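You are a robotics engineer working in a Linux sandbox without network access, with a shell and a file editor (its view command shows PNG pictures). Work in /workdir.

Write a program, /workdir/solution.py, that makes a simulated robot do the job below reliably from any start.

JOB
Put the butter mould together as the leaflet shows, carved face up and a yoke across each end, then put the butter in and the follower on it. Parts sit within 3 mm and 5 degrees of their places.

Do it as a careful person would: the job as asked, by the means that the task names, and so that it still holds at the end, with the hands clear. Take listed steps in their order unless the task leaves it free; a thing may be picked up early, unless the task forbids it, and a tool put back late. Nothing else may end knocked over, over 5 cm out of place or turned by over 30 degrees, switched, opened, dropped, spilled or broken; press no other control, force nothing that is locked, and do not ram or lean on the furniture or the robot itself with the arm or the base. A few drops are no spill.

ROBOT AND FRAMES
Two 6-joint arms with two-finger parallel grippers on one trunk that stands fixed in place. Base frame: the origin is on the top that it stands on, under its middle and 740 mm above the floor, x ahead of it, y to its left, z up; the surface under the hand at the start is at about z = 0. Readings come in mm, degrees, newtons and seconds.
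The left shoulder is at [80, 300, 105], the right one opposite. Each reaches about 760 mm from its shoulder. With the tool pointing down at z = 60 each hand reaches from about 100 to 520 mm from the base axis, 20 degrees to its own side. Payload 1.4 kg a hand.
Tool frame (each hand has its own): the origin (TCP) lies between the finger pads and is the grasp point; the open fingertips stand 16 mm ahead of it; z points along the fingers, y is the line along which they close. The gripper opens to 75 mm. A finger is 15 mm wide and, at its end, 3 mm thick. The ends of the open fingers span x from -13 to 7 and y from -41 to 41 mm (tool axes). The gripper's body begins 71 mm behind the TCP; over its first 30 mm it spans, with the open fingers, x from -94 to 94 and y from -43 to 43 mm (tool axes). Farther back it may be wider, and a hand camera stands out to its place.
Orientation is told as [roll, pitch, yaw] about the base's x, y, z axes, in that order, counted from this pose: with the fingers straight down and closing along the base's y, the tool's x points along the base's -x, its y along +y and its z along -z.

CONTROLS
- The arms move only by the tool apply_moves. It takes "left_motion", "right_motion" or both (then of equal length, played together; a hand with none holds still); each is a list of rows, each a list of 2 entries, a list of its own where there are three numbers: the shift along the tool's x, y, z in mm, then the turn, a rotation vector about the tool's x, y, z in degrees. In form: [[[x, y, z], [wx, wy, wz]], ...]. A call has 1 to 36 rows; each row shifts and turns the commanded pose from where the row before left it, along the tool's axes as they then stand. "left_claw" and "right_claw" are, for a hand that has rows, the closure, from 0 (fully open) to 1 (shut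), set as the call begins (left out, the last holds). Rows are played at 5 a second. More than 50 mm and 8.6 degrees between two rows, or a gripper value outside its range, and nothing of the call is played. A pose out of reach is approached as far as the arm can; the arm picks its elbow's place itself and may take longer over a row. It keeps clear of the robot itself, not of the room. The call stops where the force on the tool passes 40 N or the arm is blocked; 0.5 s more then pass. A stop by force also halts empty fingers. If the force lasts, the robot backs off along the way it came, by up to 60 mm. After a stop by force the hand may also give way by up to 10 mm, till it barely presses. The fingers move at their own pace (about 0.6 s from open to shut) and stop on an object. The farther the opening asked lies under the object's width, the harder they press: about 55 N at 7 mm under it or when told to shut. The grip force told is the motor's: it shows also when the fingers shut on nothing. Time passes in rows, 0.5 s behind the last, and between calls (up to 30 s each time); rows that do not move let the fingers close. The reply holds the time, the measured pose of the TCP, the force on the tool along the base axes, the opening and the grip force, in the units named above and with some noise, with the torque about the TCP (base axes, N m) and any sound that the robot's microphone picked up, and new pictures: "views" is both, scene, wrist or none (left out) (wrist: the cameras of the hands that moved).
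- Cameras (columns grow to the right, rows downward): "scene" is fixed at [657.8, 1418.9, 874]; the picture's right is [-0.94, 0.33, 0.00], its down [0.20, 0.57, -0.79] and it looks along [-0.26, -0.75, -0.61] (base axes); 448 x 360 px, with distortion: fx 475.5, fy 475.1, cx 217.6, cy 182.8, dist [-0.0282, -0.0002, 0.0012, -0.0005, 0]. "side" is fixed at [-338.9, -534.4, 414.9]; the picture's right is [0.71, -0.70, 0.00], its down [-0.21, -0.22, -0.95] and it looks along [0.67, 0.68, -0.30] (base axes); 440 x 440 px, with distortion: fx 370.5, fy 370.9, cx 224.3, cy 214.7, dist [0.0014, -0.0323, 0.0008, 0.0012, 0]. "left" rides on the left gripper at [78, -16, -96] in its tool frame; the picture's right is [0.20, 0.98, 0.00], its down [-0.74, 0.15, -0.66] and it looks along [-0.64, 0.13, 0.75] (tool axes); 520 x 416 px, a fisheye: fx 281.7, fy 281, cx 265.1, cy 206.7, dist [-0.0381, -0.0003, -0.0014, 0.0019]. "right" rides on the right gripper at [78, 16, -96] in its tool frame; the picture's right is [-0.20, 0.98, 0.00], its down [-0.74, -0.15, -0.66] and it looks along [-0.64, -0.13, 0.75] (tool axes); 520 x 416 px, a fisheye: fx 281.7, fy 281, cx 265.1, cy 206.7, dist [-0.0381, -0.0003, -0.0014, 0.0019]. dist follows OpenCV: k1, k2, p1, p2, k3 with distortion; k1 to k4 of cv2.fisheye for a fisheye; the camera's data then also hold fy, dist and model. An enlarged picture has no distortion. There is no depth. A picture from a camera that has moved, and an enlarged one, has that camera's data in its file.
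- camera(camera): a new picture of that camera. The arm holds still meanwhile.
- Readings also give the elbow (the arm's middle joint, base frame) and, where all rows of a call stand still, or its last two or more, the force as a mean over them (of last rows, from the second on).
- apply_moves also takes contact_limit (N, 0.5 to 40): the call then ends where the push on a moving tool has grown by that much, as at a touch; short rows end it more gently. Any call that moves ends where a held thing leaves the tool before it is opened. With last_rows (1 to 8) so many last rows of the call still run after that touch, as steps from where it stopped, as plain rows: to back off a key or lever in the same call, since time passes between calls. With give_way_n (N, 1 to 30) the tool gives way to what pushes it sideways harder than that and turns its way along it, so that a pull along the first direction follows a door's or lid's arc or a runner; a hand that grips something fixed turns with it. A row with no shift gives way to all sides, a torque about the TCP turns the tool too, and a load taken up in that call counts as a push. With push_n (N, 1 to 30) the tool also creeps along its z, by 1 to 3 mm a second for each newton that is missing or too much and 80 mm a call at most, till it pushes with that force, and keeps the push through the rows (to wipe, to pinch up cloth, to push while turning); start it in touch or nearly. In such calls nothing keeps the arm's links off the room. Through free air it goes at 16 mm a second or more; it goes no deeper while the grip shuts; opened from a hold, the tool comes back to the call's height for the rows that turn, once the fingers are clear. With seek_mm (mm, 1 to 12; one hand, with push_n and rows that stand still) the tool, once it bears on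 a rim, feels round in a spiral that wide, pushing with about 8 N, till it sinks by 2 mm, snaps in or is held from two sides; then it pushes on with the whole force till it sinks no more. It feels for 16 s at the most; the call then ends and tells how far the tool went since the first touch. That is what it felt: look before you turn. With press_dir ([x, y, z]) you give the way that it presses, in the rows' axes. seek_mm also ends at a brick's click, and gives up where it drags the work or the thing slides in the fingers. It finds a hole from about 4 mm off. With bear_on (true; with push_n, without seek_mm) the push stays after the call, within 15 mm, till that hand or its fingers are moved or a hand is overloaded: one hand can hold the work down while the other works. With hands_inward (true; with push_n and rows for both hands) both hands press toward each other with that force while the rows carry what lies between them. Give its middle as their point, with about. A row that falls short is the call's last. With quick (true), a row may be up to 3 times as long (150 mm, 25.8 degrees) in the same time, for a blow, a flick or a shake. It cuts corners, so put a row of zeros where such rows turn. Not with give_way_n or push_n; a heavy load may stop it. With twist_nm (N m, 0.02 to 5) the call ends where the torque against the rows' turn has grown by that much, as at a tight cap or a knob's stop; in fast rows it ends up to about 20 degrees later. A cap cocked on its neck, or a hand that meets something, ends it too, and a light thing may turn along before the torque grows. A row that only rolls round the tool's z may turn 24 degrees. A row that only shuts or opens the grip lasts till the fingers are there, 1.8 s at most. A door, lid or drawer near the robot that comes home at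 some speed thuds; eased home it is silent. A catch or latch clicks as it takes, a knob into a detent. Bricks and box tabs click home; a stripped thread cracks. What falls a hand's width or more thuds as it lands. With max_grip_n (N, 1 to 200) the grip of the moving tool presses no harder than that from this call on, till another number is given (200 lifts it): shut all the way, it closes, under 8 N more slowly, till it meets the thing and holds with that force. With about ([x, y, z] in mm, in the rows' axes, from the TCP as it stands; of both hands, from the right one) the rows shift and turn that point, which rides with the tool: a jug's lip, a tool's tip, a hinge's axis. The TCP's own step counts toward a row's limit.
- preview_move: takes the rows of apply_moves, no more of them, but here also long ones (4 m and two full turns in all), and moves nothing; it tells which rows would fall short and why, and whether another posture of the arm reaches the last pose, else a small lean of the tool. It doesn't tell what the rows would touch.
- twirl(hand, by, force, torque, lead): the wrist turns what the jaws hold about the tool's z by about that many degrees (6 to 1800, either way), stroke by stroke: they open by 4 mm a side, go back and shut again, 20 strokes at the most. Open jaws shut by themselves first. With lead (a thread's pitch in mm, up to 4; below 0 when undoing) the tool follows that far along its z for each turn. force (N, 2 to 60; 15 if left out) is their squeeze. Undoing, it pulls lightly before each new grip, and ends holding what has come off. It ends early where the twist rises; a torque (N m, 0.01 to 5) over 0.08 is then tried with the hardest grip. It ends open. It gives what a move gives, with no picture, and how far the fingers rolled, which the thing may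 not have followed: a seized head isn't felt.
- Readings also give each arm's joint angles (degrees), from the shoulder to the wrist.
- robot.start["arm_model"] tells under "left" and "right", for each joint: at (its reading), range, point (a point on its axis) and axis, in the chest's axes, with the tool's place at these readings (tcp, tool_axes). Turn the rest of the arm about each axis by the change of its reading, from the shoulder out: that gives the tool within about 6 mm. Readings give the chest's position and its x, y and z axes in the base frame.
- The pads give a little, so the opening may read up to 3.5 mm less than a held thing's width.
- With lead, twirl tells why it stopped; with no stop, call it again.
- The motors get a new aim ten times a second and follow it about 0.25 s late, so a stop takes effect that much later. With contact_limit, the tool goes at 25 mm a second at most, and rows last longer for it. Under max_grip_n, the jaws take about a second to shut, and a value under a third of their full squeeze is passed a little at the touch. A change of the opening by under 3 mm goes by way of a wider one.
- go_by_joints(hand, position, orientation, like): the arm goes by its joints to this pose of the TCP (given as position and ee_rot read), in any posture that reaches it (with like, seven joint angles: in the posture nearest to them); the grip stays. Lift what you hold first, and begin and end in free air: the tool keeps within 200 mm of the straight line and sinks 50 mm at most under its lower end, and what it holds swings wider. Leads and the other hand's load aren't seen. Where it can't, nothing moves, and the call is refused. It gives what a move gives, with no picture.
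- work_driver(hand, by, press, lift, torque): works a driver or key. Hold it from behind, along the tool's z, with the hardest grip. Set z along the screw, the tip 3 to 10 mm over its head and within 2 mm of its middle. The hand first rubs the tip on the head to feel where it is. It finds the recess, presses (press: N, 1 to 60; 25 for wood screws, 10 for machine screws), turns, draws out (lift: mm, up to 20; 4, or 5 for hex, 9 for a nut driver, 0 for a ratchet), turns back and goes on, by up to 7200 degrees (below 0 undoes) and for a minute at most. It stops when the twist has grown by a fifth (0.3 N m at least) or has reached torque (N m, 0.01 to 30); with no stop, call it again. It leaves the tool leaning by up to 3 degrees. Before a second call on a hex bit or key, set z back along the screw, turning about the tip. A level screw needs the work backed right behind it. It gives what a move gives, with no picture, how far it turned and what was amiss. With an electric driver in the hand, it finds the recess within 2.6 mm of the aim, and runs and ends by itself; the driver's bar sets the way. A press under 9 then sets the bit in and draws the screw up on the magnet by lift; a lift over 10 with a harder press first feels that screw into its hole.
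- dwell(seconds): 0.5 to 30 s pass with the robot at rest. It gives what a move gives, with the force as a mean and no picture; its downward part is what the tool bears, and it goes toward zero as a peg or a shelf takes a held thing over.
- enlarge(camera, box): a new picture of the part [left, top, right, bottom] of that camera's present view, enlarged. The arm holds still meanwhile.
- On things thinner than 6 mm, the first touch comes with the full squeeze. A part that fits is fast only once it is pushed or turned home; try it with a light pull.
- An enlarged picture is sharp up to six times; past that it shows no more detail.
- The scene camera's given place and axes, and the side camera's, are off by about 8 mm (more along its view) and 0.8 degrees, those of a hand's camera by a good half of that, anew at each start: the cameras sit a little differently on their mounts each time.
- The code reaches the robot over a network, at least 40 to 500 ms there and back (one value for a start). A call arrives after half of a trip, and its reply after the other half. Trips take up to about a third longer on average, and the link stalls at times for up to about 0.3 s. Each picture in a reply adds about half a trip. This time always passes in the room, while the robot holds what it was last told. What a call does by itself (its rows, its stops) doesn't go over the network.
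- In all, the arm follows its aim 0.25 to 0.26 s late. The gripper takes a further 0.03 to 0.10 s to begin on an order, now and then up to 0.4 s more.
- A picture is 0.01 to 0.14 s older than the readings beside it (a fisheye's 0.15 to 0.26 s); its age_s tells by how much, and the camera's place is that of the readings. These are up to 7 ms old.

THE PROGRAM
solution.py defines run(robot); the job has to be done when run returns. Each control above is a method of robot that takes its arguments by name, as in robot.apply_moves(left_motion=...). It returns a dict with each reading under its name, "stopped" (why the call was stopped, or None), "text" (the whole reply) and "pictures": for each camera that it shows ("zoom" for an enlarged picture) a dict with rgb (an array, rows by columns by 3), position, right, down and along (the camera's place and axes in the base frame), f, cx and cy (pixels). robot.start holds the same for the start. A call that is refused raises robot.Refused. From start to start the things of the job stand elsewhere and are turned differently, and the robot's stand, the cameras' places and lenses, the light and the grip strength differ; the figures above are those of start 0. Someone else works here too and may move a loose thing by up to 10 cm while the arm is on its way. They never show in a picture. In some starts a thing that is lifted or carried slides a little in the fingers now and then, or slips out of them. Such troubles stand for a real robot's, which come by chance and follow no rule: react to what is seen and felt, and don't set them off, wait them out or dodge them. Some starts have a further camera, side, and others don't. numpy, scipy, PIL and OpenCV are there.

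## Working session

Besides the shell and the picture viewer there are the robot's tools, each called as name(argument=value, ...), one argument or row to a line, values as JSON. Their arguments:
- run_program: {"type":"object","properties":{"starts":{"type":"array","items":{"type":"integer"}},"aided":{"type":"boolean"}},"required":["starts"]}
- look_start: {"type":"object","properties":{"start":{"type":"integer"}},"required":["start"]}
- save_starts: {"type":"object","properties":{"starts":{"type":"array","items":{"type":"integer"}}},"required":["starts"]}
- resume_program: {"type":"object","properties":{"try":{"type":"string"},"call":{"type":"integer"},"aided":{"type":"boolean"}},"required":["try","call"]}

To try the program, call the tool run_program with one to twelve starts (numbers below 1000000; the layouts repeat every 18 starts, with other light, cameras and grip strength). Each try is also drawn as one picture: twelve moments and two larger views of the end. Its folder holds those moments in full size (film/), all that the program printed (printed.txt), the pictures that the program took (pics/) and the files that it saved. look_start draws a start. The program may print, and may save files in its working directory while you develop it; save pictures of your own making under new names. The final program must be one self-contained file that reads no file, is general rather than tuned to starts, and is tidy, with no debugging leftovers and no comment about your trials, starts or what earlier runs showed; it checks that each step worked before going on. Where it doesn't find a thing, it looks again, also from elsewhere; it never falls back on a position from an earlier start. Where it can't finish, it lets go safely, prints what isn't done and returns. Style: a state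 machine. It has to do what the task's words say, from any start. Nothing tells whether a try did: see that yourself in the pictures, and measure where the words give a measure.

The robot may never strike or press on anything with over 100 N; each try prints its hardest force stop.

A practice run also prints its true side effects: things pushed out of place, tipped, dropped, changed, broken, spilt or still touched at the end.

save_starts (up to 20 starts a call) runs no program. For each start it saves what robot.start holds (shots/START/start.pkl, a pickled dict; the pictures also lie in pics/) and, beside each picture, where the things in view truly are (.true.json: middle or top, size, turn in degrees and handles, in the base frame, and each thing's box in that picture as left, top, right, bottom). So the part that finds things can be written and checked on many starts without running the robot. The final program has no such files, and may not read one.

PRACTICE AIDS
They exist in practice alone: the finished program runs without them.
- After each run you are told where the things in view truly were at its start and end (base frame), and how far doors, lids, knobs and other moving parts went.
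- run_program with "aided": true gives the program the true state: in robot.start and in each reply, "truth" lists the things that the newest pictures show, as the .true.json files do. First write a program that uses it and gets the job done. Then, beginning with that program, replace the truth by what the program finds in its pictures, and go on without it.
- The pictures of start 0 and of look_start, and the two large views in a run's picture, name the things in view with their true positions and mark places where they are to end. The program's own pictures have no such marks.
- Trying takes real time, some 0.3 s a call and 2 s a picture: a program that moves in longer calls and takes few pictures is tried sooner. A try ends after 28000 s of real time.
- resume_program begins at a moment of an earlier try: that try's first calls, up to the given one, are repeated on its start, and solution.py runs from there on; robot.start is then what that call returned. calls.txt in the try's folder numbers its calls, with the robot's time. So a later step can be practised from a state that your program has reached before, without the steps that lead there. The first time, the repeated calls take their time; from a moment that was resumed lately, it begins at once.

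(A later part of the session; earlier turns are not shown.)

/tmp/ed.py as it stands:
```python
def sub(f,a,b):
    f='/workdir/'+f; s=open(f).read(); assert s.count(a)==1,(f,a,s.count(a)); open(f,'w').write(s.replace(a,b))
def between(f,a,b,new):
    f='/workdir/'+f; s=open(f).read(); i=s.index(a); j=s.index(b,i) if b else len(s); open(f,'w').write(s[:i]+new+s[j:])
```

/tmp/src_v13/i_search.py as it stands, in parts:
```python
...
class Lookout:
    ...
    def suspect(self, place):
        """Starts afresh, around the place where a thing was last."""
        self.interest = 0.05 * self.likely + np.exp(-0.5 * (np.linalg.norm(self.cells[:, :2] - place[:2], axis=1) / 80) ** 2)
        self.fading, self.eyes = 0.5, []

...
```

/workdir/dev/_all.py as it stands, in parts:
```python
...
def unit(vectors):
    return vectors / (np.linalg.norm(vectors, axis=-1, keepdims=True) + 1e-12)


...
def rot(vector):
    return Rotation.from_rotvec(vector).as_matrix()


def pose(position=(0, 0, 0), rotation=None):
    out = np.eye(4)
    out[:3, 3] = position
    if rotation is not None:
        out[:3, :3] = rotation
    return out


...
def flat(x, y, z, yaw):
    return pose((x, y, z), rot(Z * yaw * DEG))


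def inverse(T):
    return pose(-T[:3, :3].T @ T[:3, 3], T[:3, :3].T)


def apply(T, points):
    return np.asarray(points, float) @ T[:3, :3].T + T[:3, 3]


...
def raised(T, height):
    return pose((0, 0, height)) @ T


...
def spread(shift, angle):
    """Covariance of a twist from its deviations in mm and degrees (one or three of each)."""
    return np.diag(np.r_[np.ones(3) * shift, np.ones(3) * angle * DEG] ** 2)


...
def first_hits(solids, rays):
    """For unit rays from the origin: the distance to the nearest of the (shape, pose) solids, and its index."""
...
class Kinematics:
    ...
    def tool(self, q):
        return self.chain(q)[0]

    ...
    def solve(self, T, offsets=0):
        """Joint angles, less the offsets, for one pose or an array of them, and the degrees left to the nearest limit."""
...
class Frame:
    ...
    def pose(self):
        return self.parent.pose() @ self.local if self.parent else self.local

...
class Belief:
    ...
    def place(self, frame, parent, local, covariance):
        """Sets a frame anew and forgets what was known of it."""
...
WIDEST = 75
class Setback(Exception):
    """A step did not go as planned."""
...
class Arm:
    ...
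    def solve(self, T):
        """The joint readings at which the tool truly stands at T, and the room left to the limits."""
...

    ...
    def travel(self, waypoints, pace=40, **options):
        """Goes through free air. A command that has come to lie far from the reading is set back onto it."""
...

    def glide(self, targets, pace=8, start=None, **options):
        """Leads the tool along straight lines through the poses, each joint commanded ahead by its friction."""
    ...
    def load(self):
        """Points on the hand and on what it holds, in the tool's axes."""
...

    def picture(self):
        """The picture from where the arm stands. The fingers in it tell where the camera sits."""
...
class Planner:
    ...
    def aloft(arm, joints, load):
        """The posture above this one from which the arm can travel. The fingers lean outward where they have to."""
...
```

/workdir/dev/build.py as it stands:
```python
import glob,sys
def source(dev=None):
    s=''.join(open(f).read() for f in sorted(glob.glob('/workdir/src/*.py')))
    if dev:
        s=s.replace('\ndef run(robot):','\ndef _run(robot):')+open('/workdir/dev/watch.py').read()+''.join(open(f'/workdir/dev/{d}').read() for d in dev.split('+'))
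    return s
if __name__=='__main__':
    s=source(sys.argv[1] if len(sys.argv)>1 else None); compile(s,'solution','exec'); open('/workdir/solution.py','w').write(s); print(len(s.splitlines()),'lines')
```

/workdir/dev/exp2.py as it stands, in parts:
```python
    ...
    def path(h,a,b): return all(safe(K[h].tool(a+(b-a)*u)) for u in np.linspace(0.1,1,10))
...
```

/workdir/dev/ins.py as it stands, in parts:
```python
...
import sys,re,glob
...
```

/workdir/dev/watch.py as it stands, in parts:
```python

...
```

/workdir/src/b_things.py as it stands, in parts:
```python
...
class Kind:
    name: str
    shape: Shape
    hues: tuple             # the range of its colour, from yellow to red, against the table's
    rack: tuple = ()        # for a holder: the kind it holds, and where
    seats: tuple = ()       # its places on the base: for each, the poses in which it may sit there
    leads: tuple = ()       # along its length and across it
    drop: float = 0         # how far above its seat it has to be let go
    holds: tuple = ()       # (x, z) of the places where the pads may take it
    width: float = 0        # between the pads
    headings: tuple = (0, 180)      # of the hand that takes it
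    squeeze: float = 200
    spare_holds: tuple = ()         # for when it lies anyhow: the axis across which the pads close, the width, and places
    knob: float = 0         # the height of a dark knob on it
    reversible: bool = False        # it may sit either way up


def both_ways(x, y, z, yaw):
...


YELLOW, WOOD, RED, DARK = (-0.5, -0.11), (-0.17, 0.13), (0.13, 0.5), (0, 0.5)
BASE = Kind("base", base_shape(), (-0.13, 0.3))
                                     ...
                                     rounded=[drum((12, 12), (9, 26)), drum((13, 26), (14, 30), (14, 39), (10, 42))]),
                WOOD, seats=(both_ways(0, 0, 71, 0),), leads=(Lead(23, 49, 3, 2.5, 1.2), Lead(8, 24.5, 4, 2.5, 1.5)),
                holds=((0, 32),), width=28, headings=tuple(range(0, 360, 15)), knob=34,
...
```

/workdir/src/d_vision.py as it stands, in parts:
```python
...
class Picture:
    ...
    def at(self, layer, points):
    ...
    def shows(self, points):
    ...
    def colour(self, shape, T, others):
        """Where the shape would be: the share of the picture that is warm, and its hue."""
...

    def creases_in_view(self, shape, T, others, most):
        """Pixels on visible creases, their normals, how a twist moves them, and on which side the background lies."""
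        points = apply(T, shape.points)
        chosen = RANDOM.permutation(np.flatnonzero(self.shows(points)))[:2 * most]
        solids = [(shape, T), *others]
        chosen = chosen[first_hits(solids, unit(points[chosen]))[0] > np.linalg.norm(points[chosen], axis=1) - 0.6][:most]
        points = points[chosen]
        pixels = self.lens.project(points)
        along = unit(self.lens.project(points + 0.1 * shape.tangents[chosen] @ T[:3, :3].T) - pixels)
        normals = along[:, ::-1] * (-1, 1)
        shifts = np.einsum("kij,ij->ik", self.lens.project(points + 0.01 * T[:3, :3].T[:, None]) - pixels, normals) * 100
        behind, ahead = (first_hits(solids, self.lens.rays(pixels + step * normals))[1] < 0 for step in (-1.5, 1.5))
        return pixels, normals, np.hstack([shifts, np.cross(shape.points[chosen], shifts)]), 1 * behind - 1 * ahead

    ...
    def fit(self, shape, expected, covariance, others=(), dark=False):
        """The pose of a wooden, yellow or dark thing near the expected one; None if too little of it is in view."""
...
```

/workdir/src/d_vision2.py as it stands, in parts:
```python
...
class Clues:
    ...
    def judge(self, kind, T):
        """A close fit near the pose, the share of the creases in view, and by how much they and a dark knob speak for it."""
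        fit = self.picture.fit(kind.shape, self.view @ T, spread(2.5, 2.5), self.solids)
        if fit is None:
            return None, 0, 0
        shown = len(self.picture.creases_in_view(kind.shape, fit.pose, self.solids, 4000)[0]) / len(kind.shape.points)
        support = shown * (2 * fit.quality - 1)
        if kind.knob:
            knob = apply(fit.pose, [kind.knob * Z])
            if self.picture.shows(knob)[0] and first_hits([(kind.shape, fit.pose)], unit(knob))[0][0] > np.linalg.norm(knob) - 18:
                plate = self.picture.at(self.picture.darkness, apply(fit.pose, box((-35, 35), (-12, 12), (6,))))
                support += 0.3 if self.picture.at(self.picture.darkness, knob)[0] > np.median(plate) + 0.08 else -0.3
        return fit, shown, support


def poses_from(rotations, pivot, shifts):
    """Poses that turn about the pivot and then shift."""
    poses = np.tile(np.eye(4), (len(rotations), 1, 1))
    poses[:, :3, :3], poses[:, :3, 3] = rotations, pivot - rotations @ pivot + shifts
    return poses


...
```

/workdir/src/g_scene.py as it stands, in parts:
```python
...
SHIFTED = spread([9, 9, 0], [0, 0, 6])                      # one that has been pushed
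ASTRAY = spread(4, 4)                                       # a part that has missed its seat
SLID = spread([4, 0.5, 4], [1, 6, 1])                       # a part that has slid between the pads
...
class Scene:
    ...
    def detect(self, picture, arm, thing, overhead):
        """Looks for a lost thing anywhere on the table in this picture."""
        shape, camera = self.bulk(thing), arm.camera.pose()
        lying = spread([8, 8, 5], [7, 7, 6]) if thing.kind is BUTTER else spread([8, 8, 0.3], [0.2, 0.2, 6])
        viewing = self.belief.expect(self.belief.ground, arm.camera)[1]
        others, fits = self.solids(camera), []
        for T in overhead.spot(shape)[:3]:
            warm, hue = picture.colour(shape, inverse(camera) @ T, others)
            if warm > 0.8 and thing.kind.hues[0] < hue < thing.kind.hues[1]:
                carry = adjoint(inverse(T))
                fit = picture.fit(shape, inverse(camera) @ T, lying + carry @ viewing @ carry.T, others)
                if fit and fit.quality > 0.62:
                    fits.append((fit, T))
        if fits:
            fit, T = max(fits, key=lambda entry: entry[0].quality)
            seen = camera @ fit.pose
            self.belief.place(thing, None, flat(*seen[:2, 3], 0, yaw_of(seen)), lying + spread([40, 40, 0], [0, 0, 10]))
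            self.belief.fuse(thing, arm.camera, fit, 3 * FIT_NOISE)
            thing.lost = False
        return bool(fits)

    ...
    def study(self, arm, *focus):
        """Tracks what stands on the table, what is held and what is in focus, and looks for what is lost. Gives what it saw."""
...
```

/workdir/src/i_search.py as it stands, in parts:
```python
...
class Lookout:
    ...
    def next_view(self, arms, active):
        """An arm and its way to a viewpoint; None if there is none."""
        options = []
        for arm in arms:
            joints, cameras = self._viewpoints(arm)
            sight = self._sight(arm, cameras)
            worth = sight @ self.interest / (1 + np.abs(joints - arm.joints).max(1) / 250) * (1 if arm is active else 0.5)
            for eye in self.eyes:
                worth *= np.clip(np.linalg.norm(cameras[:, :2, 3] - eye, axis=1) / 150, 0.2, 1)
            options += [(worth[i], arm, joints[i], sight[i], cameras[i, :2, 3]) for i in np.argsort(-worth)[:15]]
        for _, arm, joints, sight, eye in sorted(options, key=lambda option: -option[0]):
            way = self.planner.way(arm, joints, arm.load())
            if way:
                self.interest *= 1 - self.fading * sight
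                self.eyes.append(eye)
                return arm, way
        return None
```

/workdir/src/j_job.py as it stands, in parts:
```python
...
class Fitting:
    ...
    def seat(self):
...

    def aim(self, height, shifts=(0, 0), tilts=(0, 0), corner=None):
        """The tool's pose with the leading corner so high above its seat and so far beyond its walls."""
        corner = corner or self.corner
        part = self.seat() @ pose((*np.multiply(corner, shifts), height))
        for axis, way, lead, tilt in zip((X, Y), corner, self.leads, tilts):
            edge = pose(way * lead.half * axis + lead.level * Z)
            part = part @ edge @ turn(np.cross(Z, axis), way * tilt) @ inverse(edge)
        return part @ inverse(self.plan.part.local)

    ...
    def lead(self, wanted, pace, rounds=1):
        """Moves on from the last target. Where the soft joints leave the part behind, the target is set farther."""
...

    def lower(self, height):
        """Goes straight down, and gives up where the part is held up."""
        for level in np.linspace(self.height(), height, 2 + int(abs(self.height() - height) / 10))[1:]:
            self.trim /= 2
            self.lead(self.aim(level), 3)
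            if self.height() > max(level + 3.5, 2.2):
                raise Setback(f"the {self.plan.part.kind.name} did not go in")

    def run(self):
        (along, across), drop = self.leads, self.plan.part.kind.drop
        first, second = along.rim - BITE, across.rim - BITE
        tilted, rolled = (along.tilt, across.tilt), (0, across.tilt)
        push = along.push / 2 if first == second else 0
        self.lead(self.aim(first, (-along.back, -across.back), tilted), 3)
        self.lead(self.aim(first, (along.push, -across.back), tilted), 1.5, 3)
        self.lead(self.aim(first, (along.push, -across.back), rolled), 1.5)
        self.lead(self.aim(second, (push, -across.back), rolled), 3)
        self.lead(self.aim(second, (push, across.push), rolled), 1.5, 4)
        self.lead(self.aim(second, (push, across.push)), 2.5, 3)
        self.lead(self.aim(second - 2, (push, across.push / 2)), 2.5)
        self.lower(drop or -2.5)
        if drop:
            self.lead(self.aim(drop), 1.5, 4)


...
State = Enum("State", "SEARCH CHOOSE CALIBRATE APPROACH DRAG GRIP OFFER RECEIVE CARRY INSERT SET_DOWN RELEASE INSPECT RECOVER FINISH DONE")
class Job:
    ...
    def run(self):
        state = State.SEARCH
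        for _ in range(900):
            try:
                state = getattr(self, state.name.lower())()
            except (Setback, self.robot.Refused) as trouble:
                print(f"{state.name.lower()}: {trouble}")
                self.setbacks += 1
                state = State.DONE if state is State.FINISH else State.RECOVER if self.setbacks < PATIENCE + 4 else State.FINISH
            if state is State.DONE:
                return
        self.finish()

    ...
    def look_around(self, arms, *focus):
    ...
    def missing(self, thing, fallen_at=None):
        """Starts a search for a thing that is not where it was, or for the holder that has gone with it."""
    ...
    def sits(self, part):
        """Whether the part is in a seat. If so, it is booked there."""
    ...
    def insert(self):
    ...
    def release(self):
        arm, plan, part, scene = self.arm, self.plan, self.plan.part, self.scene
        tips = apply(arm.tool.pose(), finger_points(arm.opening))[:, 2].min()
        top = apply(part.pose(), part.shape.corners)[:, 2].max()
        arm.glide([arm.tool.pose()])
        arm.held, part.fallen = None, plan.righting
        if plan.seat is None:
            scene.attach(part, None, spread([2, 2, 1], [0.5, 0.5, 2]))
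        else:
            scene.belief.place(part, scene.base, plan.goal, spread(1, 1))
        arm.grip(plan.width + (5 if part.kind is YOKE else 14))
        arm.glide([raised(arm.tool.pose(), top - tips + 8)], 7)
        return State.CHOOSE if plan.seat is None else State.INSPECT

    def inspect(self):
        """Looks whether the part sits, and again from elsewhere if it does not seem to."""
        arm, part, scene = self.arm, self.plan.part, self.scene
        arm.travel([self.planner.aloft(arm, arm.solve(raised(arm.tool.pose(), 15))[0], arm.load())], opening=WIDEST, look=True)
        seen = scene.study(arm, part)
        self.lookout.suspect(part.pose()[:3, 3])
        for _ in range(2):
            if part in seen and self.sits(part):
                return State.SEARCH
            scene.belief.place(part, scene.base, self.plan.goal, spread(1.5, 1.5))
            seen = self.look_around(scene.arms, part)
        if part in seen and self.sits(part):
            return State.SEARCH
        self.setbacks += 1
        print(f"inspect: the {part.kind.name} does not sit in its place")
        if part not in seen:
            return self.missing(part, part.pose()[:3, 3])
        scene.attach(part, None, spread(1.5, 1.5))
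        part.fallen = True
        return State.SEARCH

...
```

```bash
cd /workdir; awk '/^\[35 .*INSERT/,/^\[89 .*INSERT/' runs/012_start204/trace.txt | cut -c1-150 | sed 's/  */ /g'
```

```text
[35 97s] == INSERT side board
[36 100s] track base True s0.7 q0.84 [ 0.4 0.4 0.3 0.3 0. -0.1]
[36 100s] track side board True s0.4 q0.88 [-0. -0.2 -0.2 -0.2 -0. -0. ]
[37 104s] settle want [-3. -3.5 19. ] got [-2.3 -3.1 18.6] [9.8 1.4 0.2] F [ 0.6 1.7 -2.1]
[38 105s] glide want [-3. -3.5 6.5] got [-2.3 -0.6 6.5] [9.5 1.1 0.2] F [-1. 1.2 9.8]
[39 107s] glide want [ 1.4 -5.7 6.5] got [-0.4 -0.6 5.7] [9.1 1.9 0.7] F [-2.3 1.6 6.5]
[40 108s] glide want [ 3.3 -7.2 6.5] got [ 0.1 -1.1 4.8] [8.9 2.3 0.3] F [-1.5 0.9 3.9]
[41 109s] glide want [ 4.7 -8.9 6.5] got [ 0.3 -1.8 4.3] [8.5 2.5 0.4] F [-2.2 2.7 2.9]
[42 110s] glide want [ 5.7 -8.7 6.5] got [-0.6 -1.5 4.5] [8.5 1.6 0.2] F [1.9 3.9 7.9]
[43 111s] glide want [ 6.2 -8.3 6.5] got [ 0.2 -1.6 4.9] [8.6 1.5 0.4] F [-0.5 1.3 7.7]
[44 113s] glide want [ 6.5 -2.3 6.5] got [-0.5 -1.2 4.3] [10. 1.6 0.3] F [ 0.2 -1.3 5.6]
[45 114s] glide want [7.6 0.9 6.5] got [-0.5 -1.2 4.7] [10.7 1.7 0.2] F [-1.6 -3.1 3.7]
[46 115s] glide want [6.9 3.5 6.5] got [-0.4 0.1 4.9] [11.2 1.5 0.3] F [-0.8 -3.5 2.2]
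[47 116s] glide want [6.5 5.2 6.5] got [-0.3 1.1 5.3] [11.3 1.4 0.2] F [-0.4 -4. 1.7]
[48 118s] glide want [6.3 6.1 6.5] got [1.5 2.7 5.1] [0.9 1.2 0.2] F [1.6 1.4 3.5]
[49 119s] glide want [6.3 4.8 4.5] got [2.1 2.3 3.5] [0.5 1.2 0.1] F [0.5 0.4 4.2]
[50 121s] glide want [ 2.2 1.4 -2.5] got [1.3 3.4 2.2] [ 0. 0.4 -0. ] F [ 1.8 1.8 23.2]
[50 121s] !! Setback the side board did not go in
[50 121s] == RECOVER side board
[51 122s] glide want [ 1.3 3.4 18.9] got [-0.2 2.2 19.3] [0.1 0.6 0.1] F [ 0.2 -0.4 -1.8]
[51 122s] == CARRY side board
[52 124s] track base True s0.7 q0.78 [-0.9 -1. 0.3 0.1 -0. 0.1] q0.79 [-1. -1. 0.5 0.1 -0.1 0.1]
[52 124s] track side board True s2.8 q0.87 [ 3.1 0. 0. -0. -3.1 -0. ]
[52 124s] == INSERT side board
[53 127s] track base True s0.6 q0.89 [-0.1 -0.2 0.4 0.2 -0. 0.1]
[53 127s] track side board True s2.8 q0.86 [ 1.9 -0.2 -3.1 -0. -1.4 -0. ]
[54 131s] settle want [-3. -3.5 19. ] got [-3.6 -3.3 18.9] [9.9 1.5 0.1] F [ 1.5 -0.5 -0.3]
[55 133s] glide want [-3. -3.5 6.5] got [-3.6 -1.4 8. ] [ 9.8 2. -0.3] F [ 1.2 2.5 13.7]
[56 134s] glide want [ 2.4 -5. 6.5] got [-2.5 -2.1 7.4] [ 9.8 3. -0.5] F [-4.4 3.1 5.6]
[57 136s] glide want [ 5.9 -5.9 6.5] got [-1.9 -2.7 7.1] [ 9.9 3.2 -0.4] F [-3.8 3.5 5.3]
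[58 137s] glide want [ 7.5 -6.1 6.5] got [ 0.4 -4.1 7.2] [10.1 3.3 -0.3] F [-4.4 2.3 4.1]
[59 138s] glide want [ 7.7 -5.4 6.5] got [-0.3 -4.3 7.9] [10.3 2. -0. ] F [ 3. 2.9 11. ]
[60 139s] glide want [ 6.9 -4.5 6.5] got [-0. -4.4 8.2] [10.5 1.8 0. ] F [2.1 1.1 8.9]
[61 141s] glide want [7.1 2.1 6.5] got [ 1.6 -3.1 9.1] [11.3 1.2 -0.2] F [ 2. -0.2 7.3]
[62 142s] glide want [6.6 6.7 6.5] got [ 2.7 -2. 9.3] [12. 0.8 0. ] F [-2.2 -1.9 5.4]
[63 143s] glide want [4.6 7.8 6.5] got [ 0.5 -2.2 9.2] [12.1 0.8 0.1] F [ 2.6 -0.2 6.7]
[64 144s] glide want [4.2 7.9 6.5] got [ 0.5 -2. 9.2] [12. 0.8 0.1] F [2.9 0.7 6.7]
[65 146s] glide want [3.7 8. 6.5] got [ 0.7 -1.3 10.3] [2.2 0.8 0.1] F [ 0.7 1.5 12.9]
[66 147s] glide want [3.2 8.1 6.5] got [ 0.3 -0.9 10.5] [ 2.2 0.8 -0. ] F [ 2.1 -0.8 13. ]
[67 148s] glide want [3. 8.2 6.5] got [ 0.3 -0.8 10.5] [ 2.2 0.8 -0. ] F [ 2.7 -0.7 13.5]
[68 149s] glide want [2.9 7. 4.5] got [ 0.5 -0.6 9.3] [ 2. 0.8 -0.2] F [ 2.3 2.3 24.6]
[69 150s] glide want [0.9 2.9 4.2] got [ 0.5 -1.7 10.8] [ 1. 0.5 -0. ] F [ 2. 1.3 18.8]
[69 150s] !! Setback the side board did not go in
[69 150s] == RECOVER side board
[70 151s] glide want [ 0.5 -1.7 18.7] got [ 3.4 -3.9 21.2] [ 1.3 0.1 -0.2] F [-0.4 0.1 -1.3]
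[70 151s] == CARRY side board
[71 153s] track base True s2.0 q0.83 [ 3.6 2. 0.1 0.2 -0.1 0.1]
[71 153s] track side board True s2.0 q0.87 [ 1.1 0.5 -2.5 0.3 -0.5 -0. ]
[71 153s] == INSERT side board
[72 156s] track base True s0.7 q0.86 [ 0.3 0.2 0.7 -0.1 -0. 0.1]
[72 156s] track side board True s0.9 q0.87 [ 0.6 0.1 -1.2 0. -0.3 -0.1]
[73 160s] settle want [-3. -3.5 19. ] got [-4.3 -5.4 19.3] [10.3 1.7 0.1] F [-0.5 1.2 -1.4]
[74 162s] glide want [-3. -3.5 6.5] got [-0.7 -0.1 7.9] [9.9 0.9 0.5] F [-2.6 0.3 7.9]
[75 163s] glide want [ 0.2 -5.7 6.5] got [ 0.3 -0.9 6.2] [9.3 1.7 0.5] F [-3.1 3.6 7.8]
[76 164s] glide want [ 1.5 -7.3 6.5] got [ 0.2 -1.3 6.2] [8.5 1.8 0.2] F [-0.2 2.8 3. ]
[77 165s] glide want [ 2.9 -8.9 6.5] got [ 0.6 -1.7 5.9] [8.4 1.9 0.3] F [-0.3 4. 1.8]
[78 166s] glide want [ 3.8 -9.2 6.5] got [ 0.2 -1.5 7.3] [8.5 0.7 0.2] F [ 1.1 3.6 10.7]
[79 167s] glide want [ 3.8 -9. 6.5] got [ 0.8 -1.3 7.3] [8.4 0.7 0.4] F [-0.1 1.8 7.4]
[80 169s] glide want [ 3.6 -3. 6.5] got [ 0.1 -0.9 6.4] [9.9 0.8 0.2] F [-1. -0.8 6.4]
[81 170s] glide want [ 4.3 -0.1 6.5] got [ 0.8 -0.5 6.6] [10.5 0.9 0.4] F [-2.4 -1. 6.5]
[82 171s] glide want [4.4 2.7 6.5] got [ 0.4 -0.6 6.7] [11.1 0.9 0.2] F [-2.6 -2.4 3.9]
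[83 172s] glide want [4.9 5.3 6.5] got [0.2 0.4 7. ] [11.2 0.9 0.1] F [-0.4 -3.1 2.8]
[84 175s] glide want [5.5 7. 6.5] got [1.9 2.4 6. ] [ 0.8 0.9 -0. ] F [1.5 0.3 3.8]
[85 176s] glide want [4.8 7.1 6.5] got [0.9 2.3 6.1] [ 0.6 0.9 -0.3] F [2.3 0.1 3.9]
[86 177s] glide want [4.8 5.9 4.5] got [1.9 1.7 4.9] [ 0.5 0.7 -0.1] F [ 1. -0.3 4.7]
[87 178s] glide want [ 1.5 2. -2.5] got [1.9 2. 3.9] [ 0.3 0.3 -0.3] F [ 0.1 1.1 23. ]
[87 178s] !! Setback the side board did not go in
[87 178s] == RECOVER side board
[88 179s] glide want [ 1.9 2. 18.9] got [ 1.3 2.3 20. ] [ 0.4 0.3 -0.3] F [ 0.5 0.4 -1.9]
[88 179s] == CARRY side board
[89 181s] track base True s0.3 q0.83 [-0.2 -0.3 0.2 0.1 -0.1 -0. ]
[89 181s] track side board True s3.1 q0.86 [ 3.3 0.1 -3.9 0.1 -3. 0.1]
[89 181s] == INSERT side board
```

```bash
cd /workdir; grep -l "seek_mm\|push_n" dev/*.py; for k in print end yoke butter follower; do echo $k; python3 dev/ins.py $k '01[0-5]*' | awk '{print $1,$6}' | sort | uniq -c | awk '{printf "%s:%s×%s ",$2,$3,$1} END{print ""}'; done; python3 dev/ins.py side '010*' | awk '{print $1,$6}' | tr '\n' ' '
```

```text
print
100:FAIL×3 100:ok×1 101:ok×1 102:FAIL×1 102:ok×1 103:ok×1 104:ok×1 105:ok×1 107:ok×1 108:ok×1 110:ok×1 111:ok×1 112:ok×1 113:ok×1 200:ok×1 201:ok×1 202:ok×1 203:ok×1 204:ok×1 205:ok×1 206:FAIL×1 207:ok×1 208:ok×1 209:ok×1 210:ok×1 211:ok×1 212:ok×1 213:ok×1 214:ok×1 
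end
100:ok×2 107:ok×2 108:FAIL×5 108:ok×2 110:FAIL×1 110:ok×2 111:ok×2 112:ok×2 113:FAIL×2 113:ok×2 200:ok×2 204:ok×2 
yoke
107:FAIL×1 107:ok×2 108:ok×2 110:FAIL×6 110:ok×2 111:ok×2 112:ok×2 113:ok×2 
butter
107:ok×1 108:ok×1 110:ok×1 111:ok×1 112:ok×1 113:ok×1 
follower
107:ok×1 108:FAIL×1 108:ok×1 110:ok×1 111:ok×1 112:ok×1 113:ok×1 
100 FAIL 100 ok 100 ok 104 ok 104 FAIL 104 FAIL 104 FAIL 104 FAIL 105 FAIL 105 FAIL 105 FAIL 105 FAIL 
```

```bash
cd /workdir; cp -r src /tmp/src_v14; cat > /tmp/e1.py <<'E'
import sys; sys.path.insert(0,'/tmp')
from ed import *
sub('src/b_things.py','YELLOW, WOOD, RED, DARK = (-0.5, -0.11), (-0.17, 0.13), (0.13, 0.5), (0, 0.5)','YELLOW, WOOD, RED, DARK = (-0.5, -0.08), (-0.17, 0.13), (0.13, 0.5), (0, 0.5)')
sub('src/b_things.py','                WOOD, seats=(both_ways(0, 0, 71, 0),)','                (YELLOW[1], WOOD[1]), seats=(both_ways(0, 0, 71, 0),)')
sub('src/b_things.py','# the height of a dark knob on it','# the height of a reddish knob on it')
sub('src/d_vision.py','''    def creases_in_view(self''','''    def knob(self, kind, T):
        """1 where the knob of such a thing shows, -1 where it is missing, 0 where there is none to be seen."""
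        knob = apply(T, [kind.knob * Z])
        if kind.knob and self.shows(knob)[0] and first_hits([(kind.shape, T)], unit(knob))[0][0] > np.linalg.norm(knob) - 18:
            return 1 if self.at(self.hue, knob)[0] > 0.07 else -1
        return 0

    def resembles(self, kind, shape, T, others):
        warm, hue = self.colour(shape, T, others)
        return warm > 0.8 and kind.hues[0] < hue < kind.hues[1]

    def creases_in_view(self''')
between('src/d_vision2.py','        support = shown * (2 * fit.quality - 1)','\n\n\ndef poses_from','''        return fit, shown, shown * (2 * fit.quality - 1) + 0.3 * self.picture.knob(kind, fit.pose)''')
sub('src/d_vision2.py','they and a dark knob','they and a knob')
sub('src/g_scene.py','''            warm, hue = picture.colour(shape, inverse(camera) @ T, others)
            if warm > 0.8 and thing.kind.hues[0] < hue < thing.kind.hues[1]:
''','''            if picture.resembles(thing.kind, shape, inverse(camera) @ T, others):
''')
sub('src/g_scene.py','''                if fit and fit.quality > 0.62:
''','''                if fit and fit.quality > 0.62 and picture.resembles(thing.kind, shape, fit.pose, others) and picture.knob(thing.kind, fit.pose) >= 0:
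''')
sub('src/i_search.py','''        options = []
        for arm in arms:''','''        options = []
        self.eyes.append(active.camera.pose()[:2, 3])
        for arm in arms:''')
sub('src/i_search.py',', sight[i], cameras[i, :2, 3]) for i',', sight[i]) for i')
sub('src/i_search.py','for _, arm, joints, sight, eye in sorted','for _, arm, joints, sight in sorted')
sub('src/i_search.py','''                self.eyes.append(eye)
''','')
sub('src/j_job.py','scene.belief.place(part, scene.base, plan.goal, spread(1, 1))','scene.belief.place(part, scene.base, plan.goal, LET_GO)')
sub('src/g_scene.py','ASTRAY = spread(4, 4)                                       # a part that has missed its seat','''LET_GO = spread(2, 2)                                       # a part that has been let go over its seat
ASTRAY = spread(4, 4)                                       # one that has missed it''')
between('src/j_job.py','''        """Looks whether the part sits, and again''','''        self.setbacks += 1
        print(f"inspect''','''        """Looks from two sides whether the part sits, and afresh from elsewhere if it does not seem to."""
        arm, part, scene = self.arm, self.plan.part, self.scene
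        arm.travel([self.planner.aloft(arm, arm.solve(raised(arm.tool.pose(), 15))[0], arm.load())], opening=WIDEST, look=True)
        views = [part in scene.study(arm, part)]
        self.lookout.suspect(part.pose()[:3, 3])
        for look in range(4):
            if look == 2:
                scene.belief.place(part, scene.base, self.plan.goal, LET_GO)
                views = []
            views.append(part in self.look_around(scene.arms, part))
            if sum(views) > 1 and self.sits(part):
                return State.SEARCH
''')
sub('src/j_job.py','''        if part not in seen:
            return self.missing(part, part.pose()[:3, 3])''','''        if not any(views):
            return self.missing(part, part.pose()[:3, 3])''')
between('src/j_job.py','    def lower(self, height):','    def run(self):\n        (along','''    def rub(self, radius):
        """Feels round in a spiral, bearing lightly on whatever holds the part up, so that it may drop in."""
        height, phases = self.height() - 2.5, np.linspace(0, 1, 25)
        self.trim, start = np.zeros(3), self.target
        spiral = [self.aim(height, radius * np.sin(np.pi * phase) ** 0.5 * rot(Z * 6 * np.pi * phase)[:2, 0], swivel=np.sin(10 * np.pi * phase))
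                  for phase in phases[:-1]]
        self.target = spiral[-1]
        self.arm.glide(spiral, 6, start)

    def lower(self, height):
        """Goes straight down, and gives up where the part stays held up."""
        radii = [6, 4.5]
        for level in np.linspace(self.height(), height, 2 + int(abs(self.height() - height) / 10))[1:]:
            self.trim /= 2
            self.lead(self.aim(level), 3)
            while self.height() > max(level + 3.5, 2.2):
                if not radii:
                    raise Setback(f"the {self.plan.part.kind.name} did not go in")
                self.rub(radii.pop())
                self.lead(self.aim(level), 3)

''')
sub('src/j_job.py','tilts=(0, 0), corner=None):','tilts=(0, 0), corner=None, swivel=0):')
sub('src/j_job.py','part = self.seat() @ pose((*np.multiply(corner, shifts), height))','part = self.seat() @ flat(*np.multiply(corner, shifts), height, swivel)')
E
cat /tmp/ed.py; python3 /tmp/e1.py; sed -n '/def judge/,/^def poses_from/p' src/d_vision2.py; sed -n '/def inspect/,/def recover/p' src/j_job.py; sed -n '/def rub/,/def run/p' src/j_job.py
```

```text
def sub(f,a,b):
    f='/workdir/'+f; s=open(f).read(); assert s.count(a)==1,(f,a,s.count(a)); open(f,'w').write(s.replace(a,b))
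def between(f,a,b,new):
    f='/workdir/'+f; s=open(f).read(); i=s.index(a); j=s.index(b,i) if b else len(s); open(f,'w').write(s[:i]+new+s[j:])
    def judge(self, kind, T):
        """A close fit near the pose, the share of the creases in view, and by how much they and a knob speak for it."""
        fit = self.picture.fit(kind.shape, self.view @ T, spread(2.5, 2.5), self.solids)
        if fit is None:
            return None, 0, 0
        shown = len(self.picture.creases_in_view(kind.shape, fit.pose, self.solids, 4000)[0]) / len(kind.shape.points)
        return fit, shown, shown * (2 * fit.quality - 1) + 0.3 * self.picture.knob(kind, fit.pose)


def poses_from(rotations, pivot, shifts):
    def inspect(self):
        """Looks from two sides whether the part sits, and afresh from elsewhere if it does not seem to."""
        arm, part, scene = self.arm, self.plan.part, self.scene
        arm.travel([self.planner.aloft(arm, arm.solve(raised(arm.tool.pose(), 15))[0], arm.load())], opening=WIDEST, look=True)
        views = [part in scene.study(arm, part)]
        self.lookout.suspect(part.pose()[:3, 3])
        for look in range(4):
            if look == 2:
                scene.belief.place(part, scene.base, self.plan.goal, LET_GO)
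                views = []
            views.append(part in self.look_around(scene.arms, part))
            if sum(views) > 1 and self.sits(part):
                return State.SEARCH
        self.setbacks += 1
        print(f"inspect: the {part.kind.name} does not sit in its place")
        if not any(views):
            return self.missing(part, part.pose()[:3, 3])
        scene.attach(part, None, spread(1.5, 1.5))
        part.fallen = True
        return State.SEARCH

    def recover(self):
    def rub(self, radius):
        """Feels round in a spiral, bearing lightly on whatever holds the part up, so that it may drop in."""
        height, phases = self.height() - 2.5, np.linspace(0, 1, 25)
        self.trim, start = np.zeros(3), self.target
        spiral = [self.aim(height, radius * np.sin(np.pi * phase) ** 0.5 * rot(Z * 6 * np.pi * phase)[:2, 0], swivel=np.sin(10 * np.pi * phase))
                  for phase in phases[:-1]]
        self.target = spiral[-1]
        self.arm.glide(spiral, 6, start)

    def lower(self, height):
        """Goes straight down, and gives up where the part stays held up."""
        radii = [6, 4.5]
        for level in np.linspace(self.height(), height, 2 + int(abs(self.height() - height) / 10))[1:]:
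            self.trim /= 2
            self.lead(self.aim(level), 3)
            while self.height() > max(level + 3.5, 2.2):
                if not radii:
                    raise Setback(f"the {self.plan.part.kind.name} did not go in")
                self.rub(radii.pop())
                self.lead(self.aim(level), 3)

    def run(self):
```

```bash
cd /workdir/dev; timeout 550 python3 mock2.py 3 2>&1 | tail -8; cd ..; python3 dev/build.py trace.py
```

```text
The mould is together, with the butter and the follower in it.
real 7 s cpu 7 s calls 257 pics 4
3 sim time 498 pics 56
2240 lines
```

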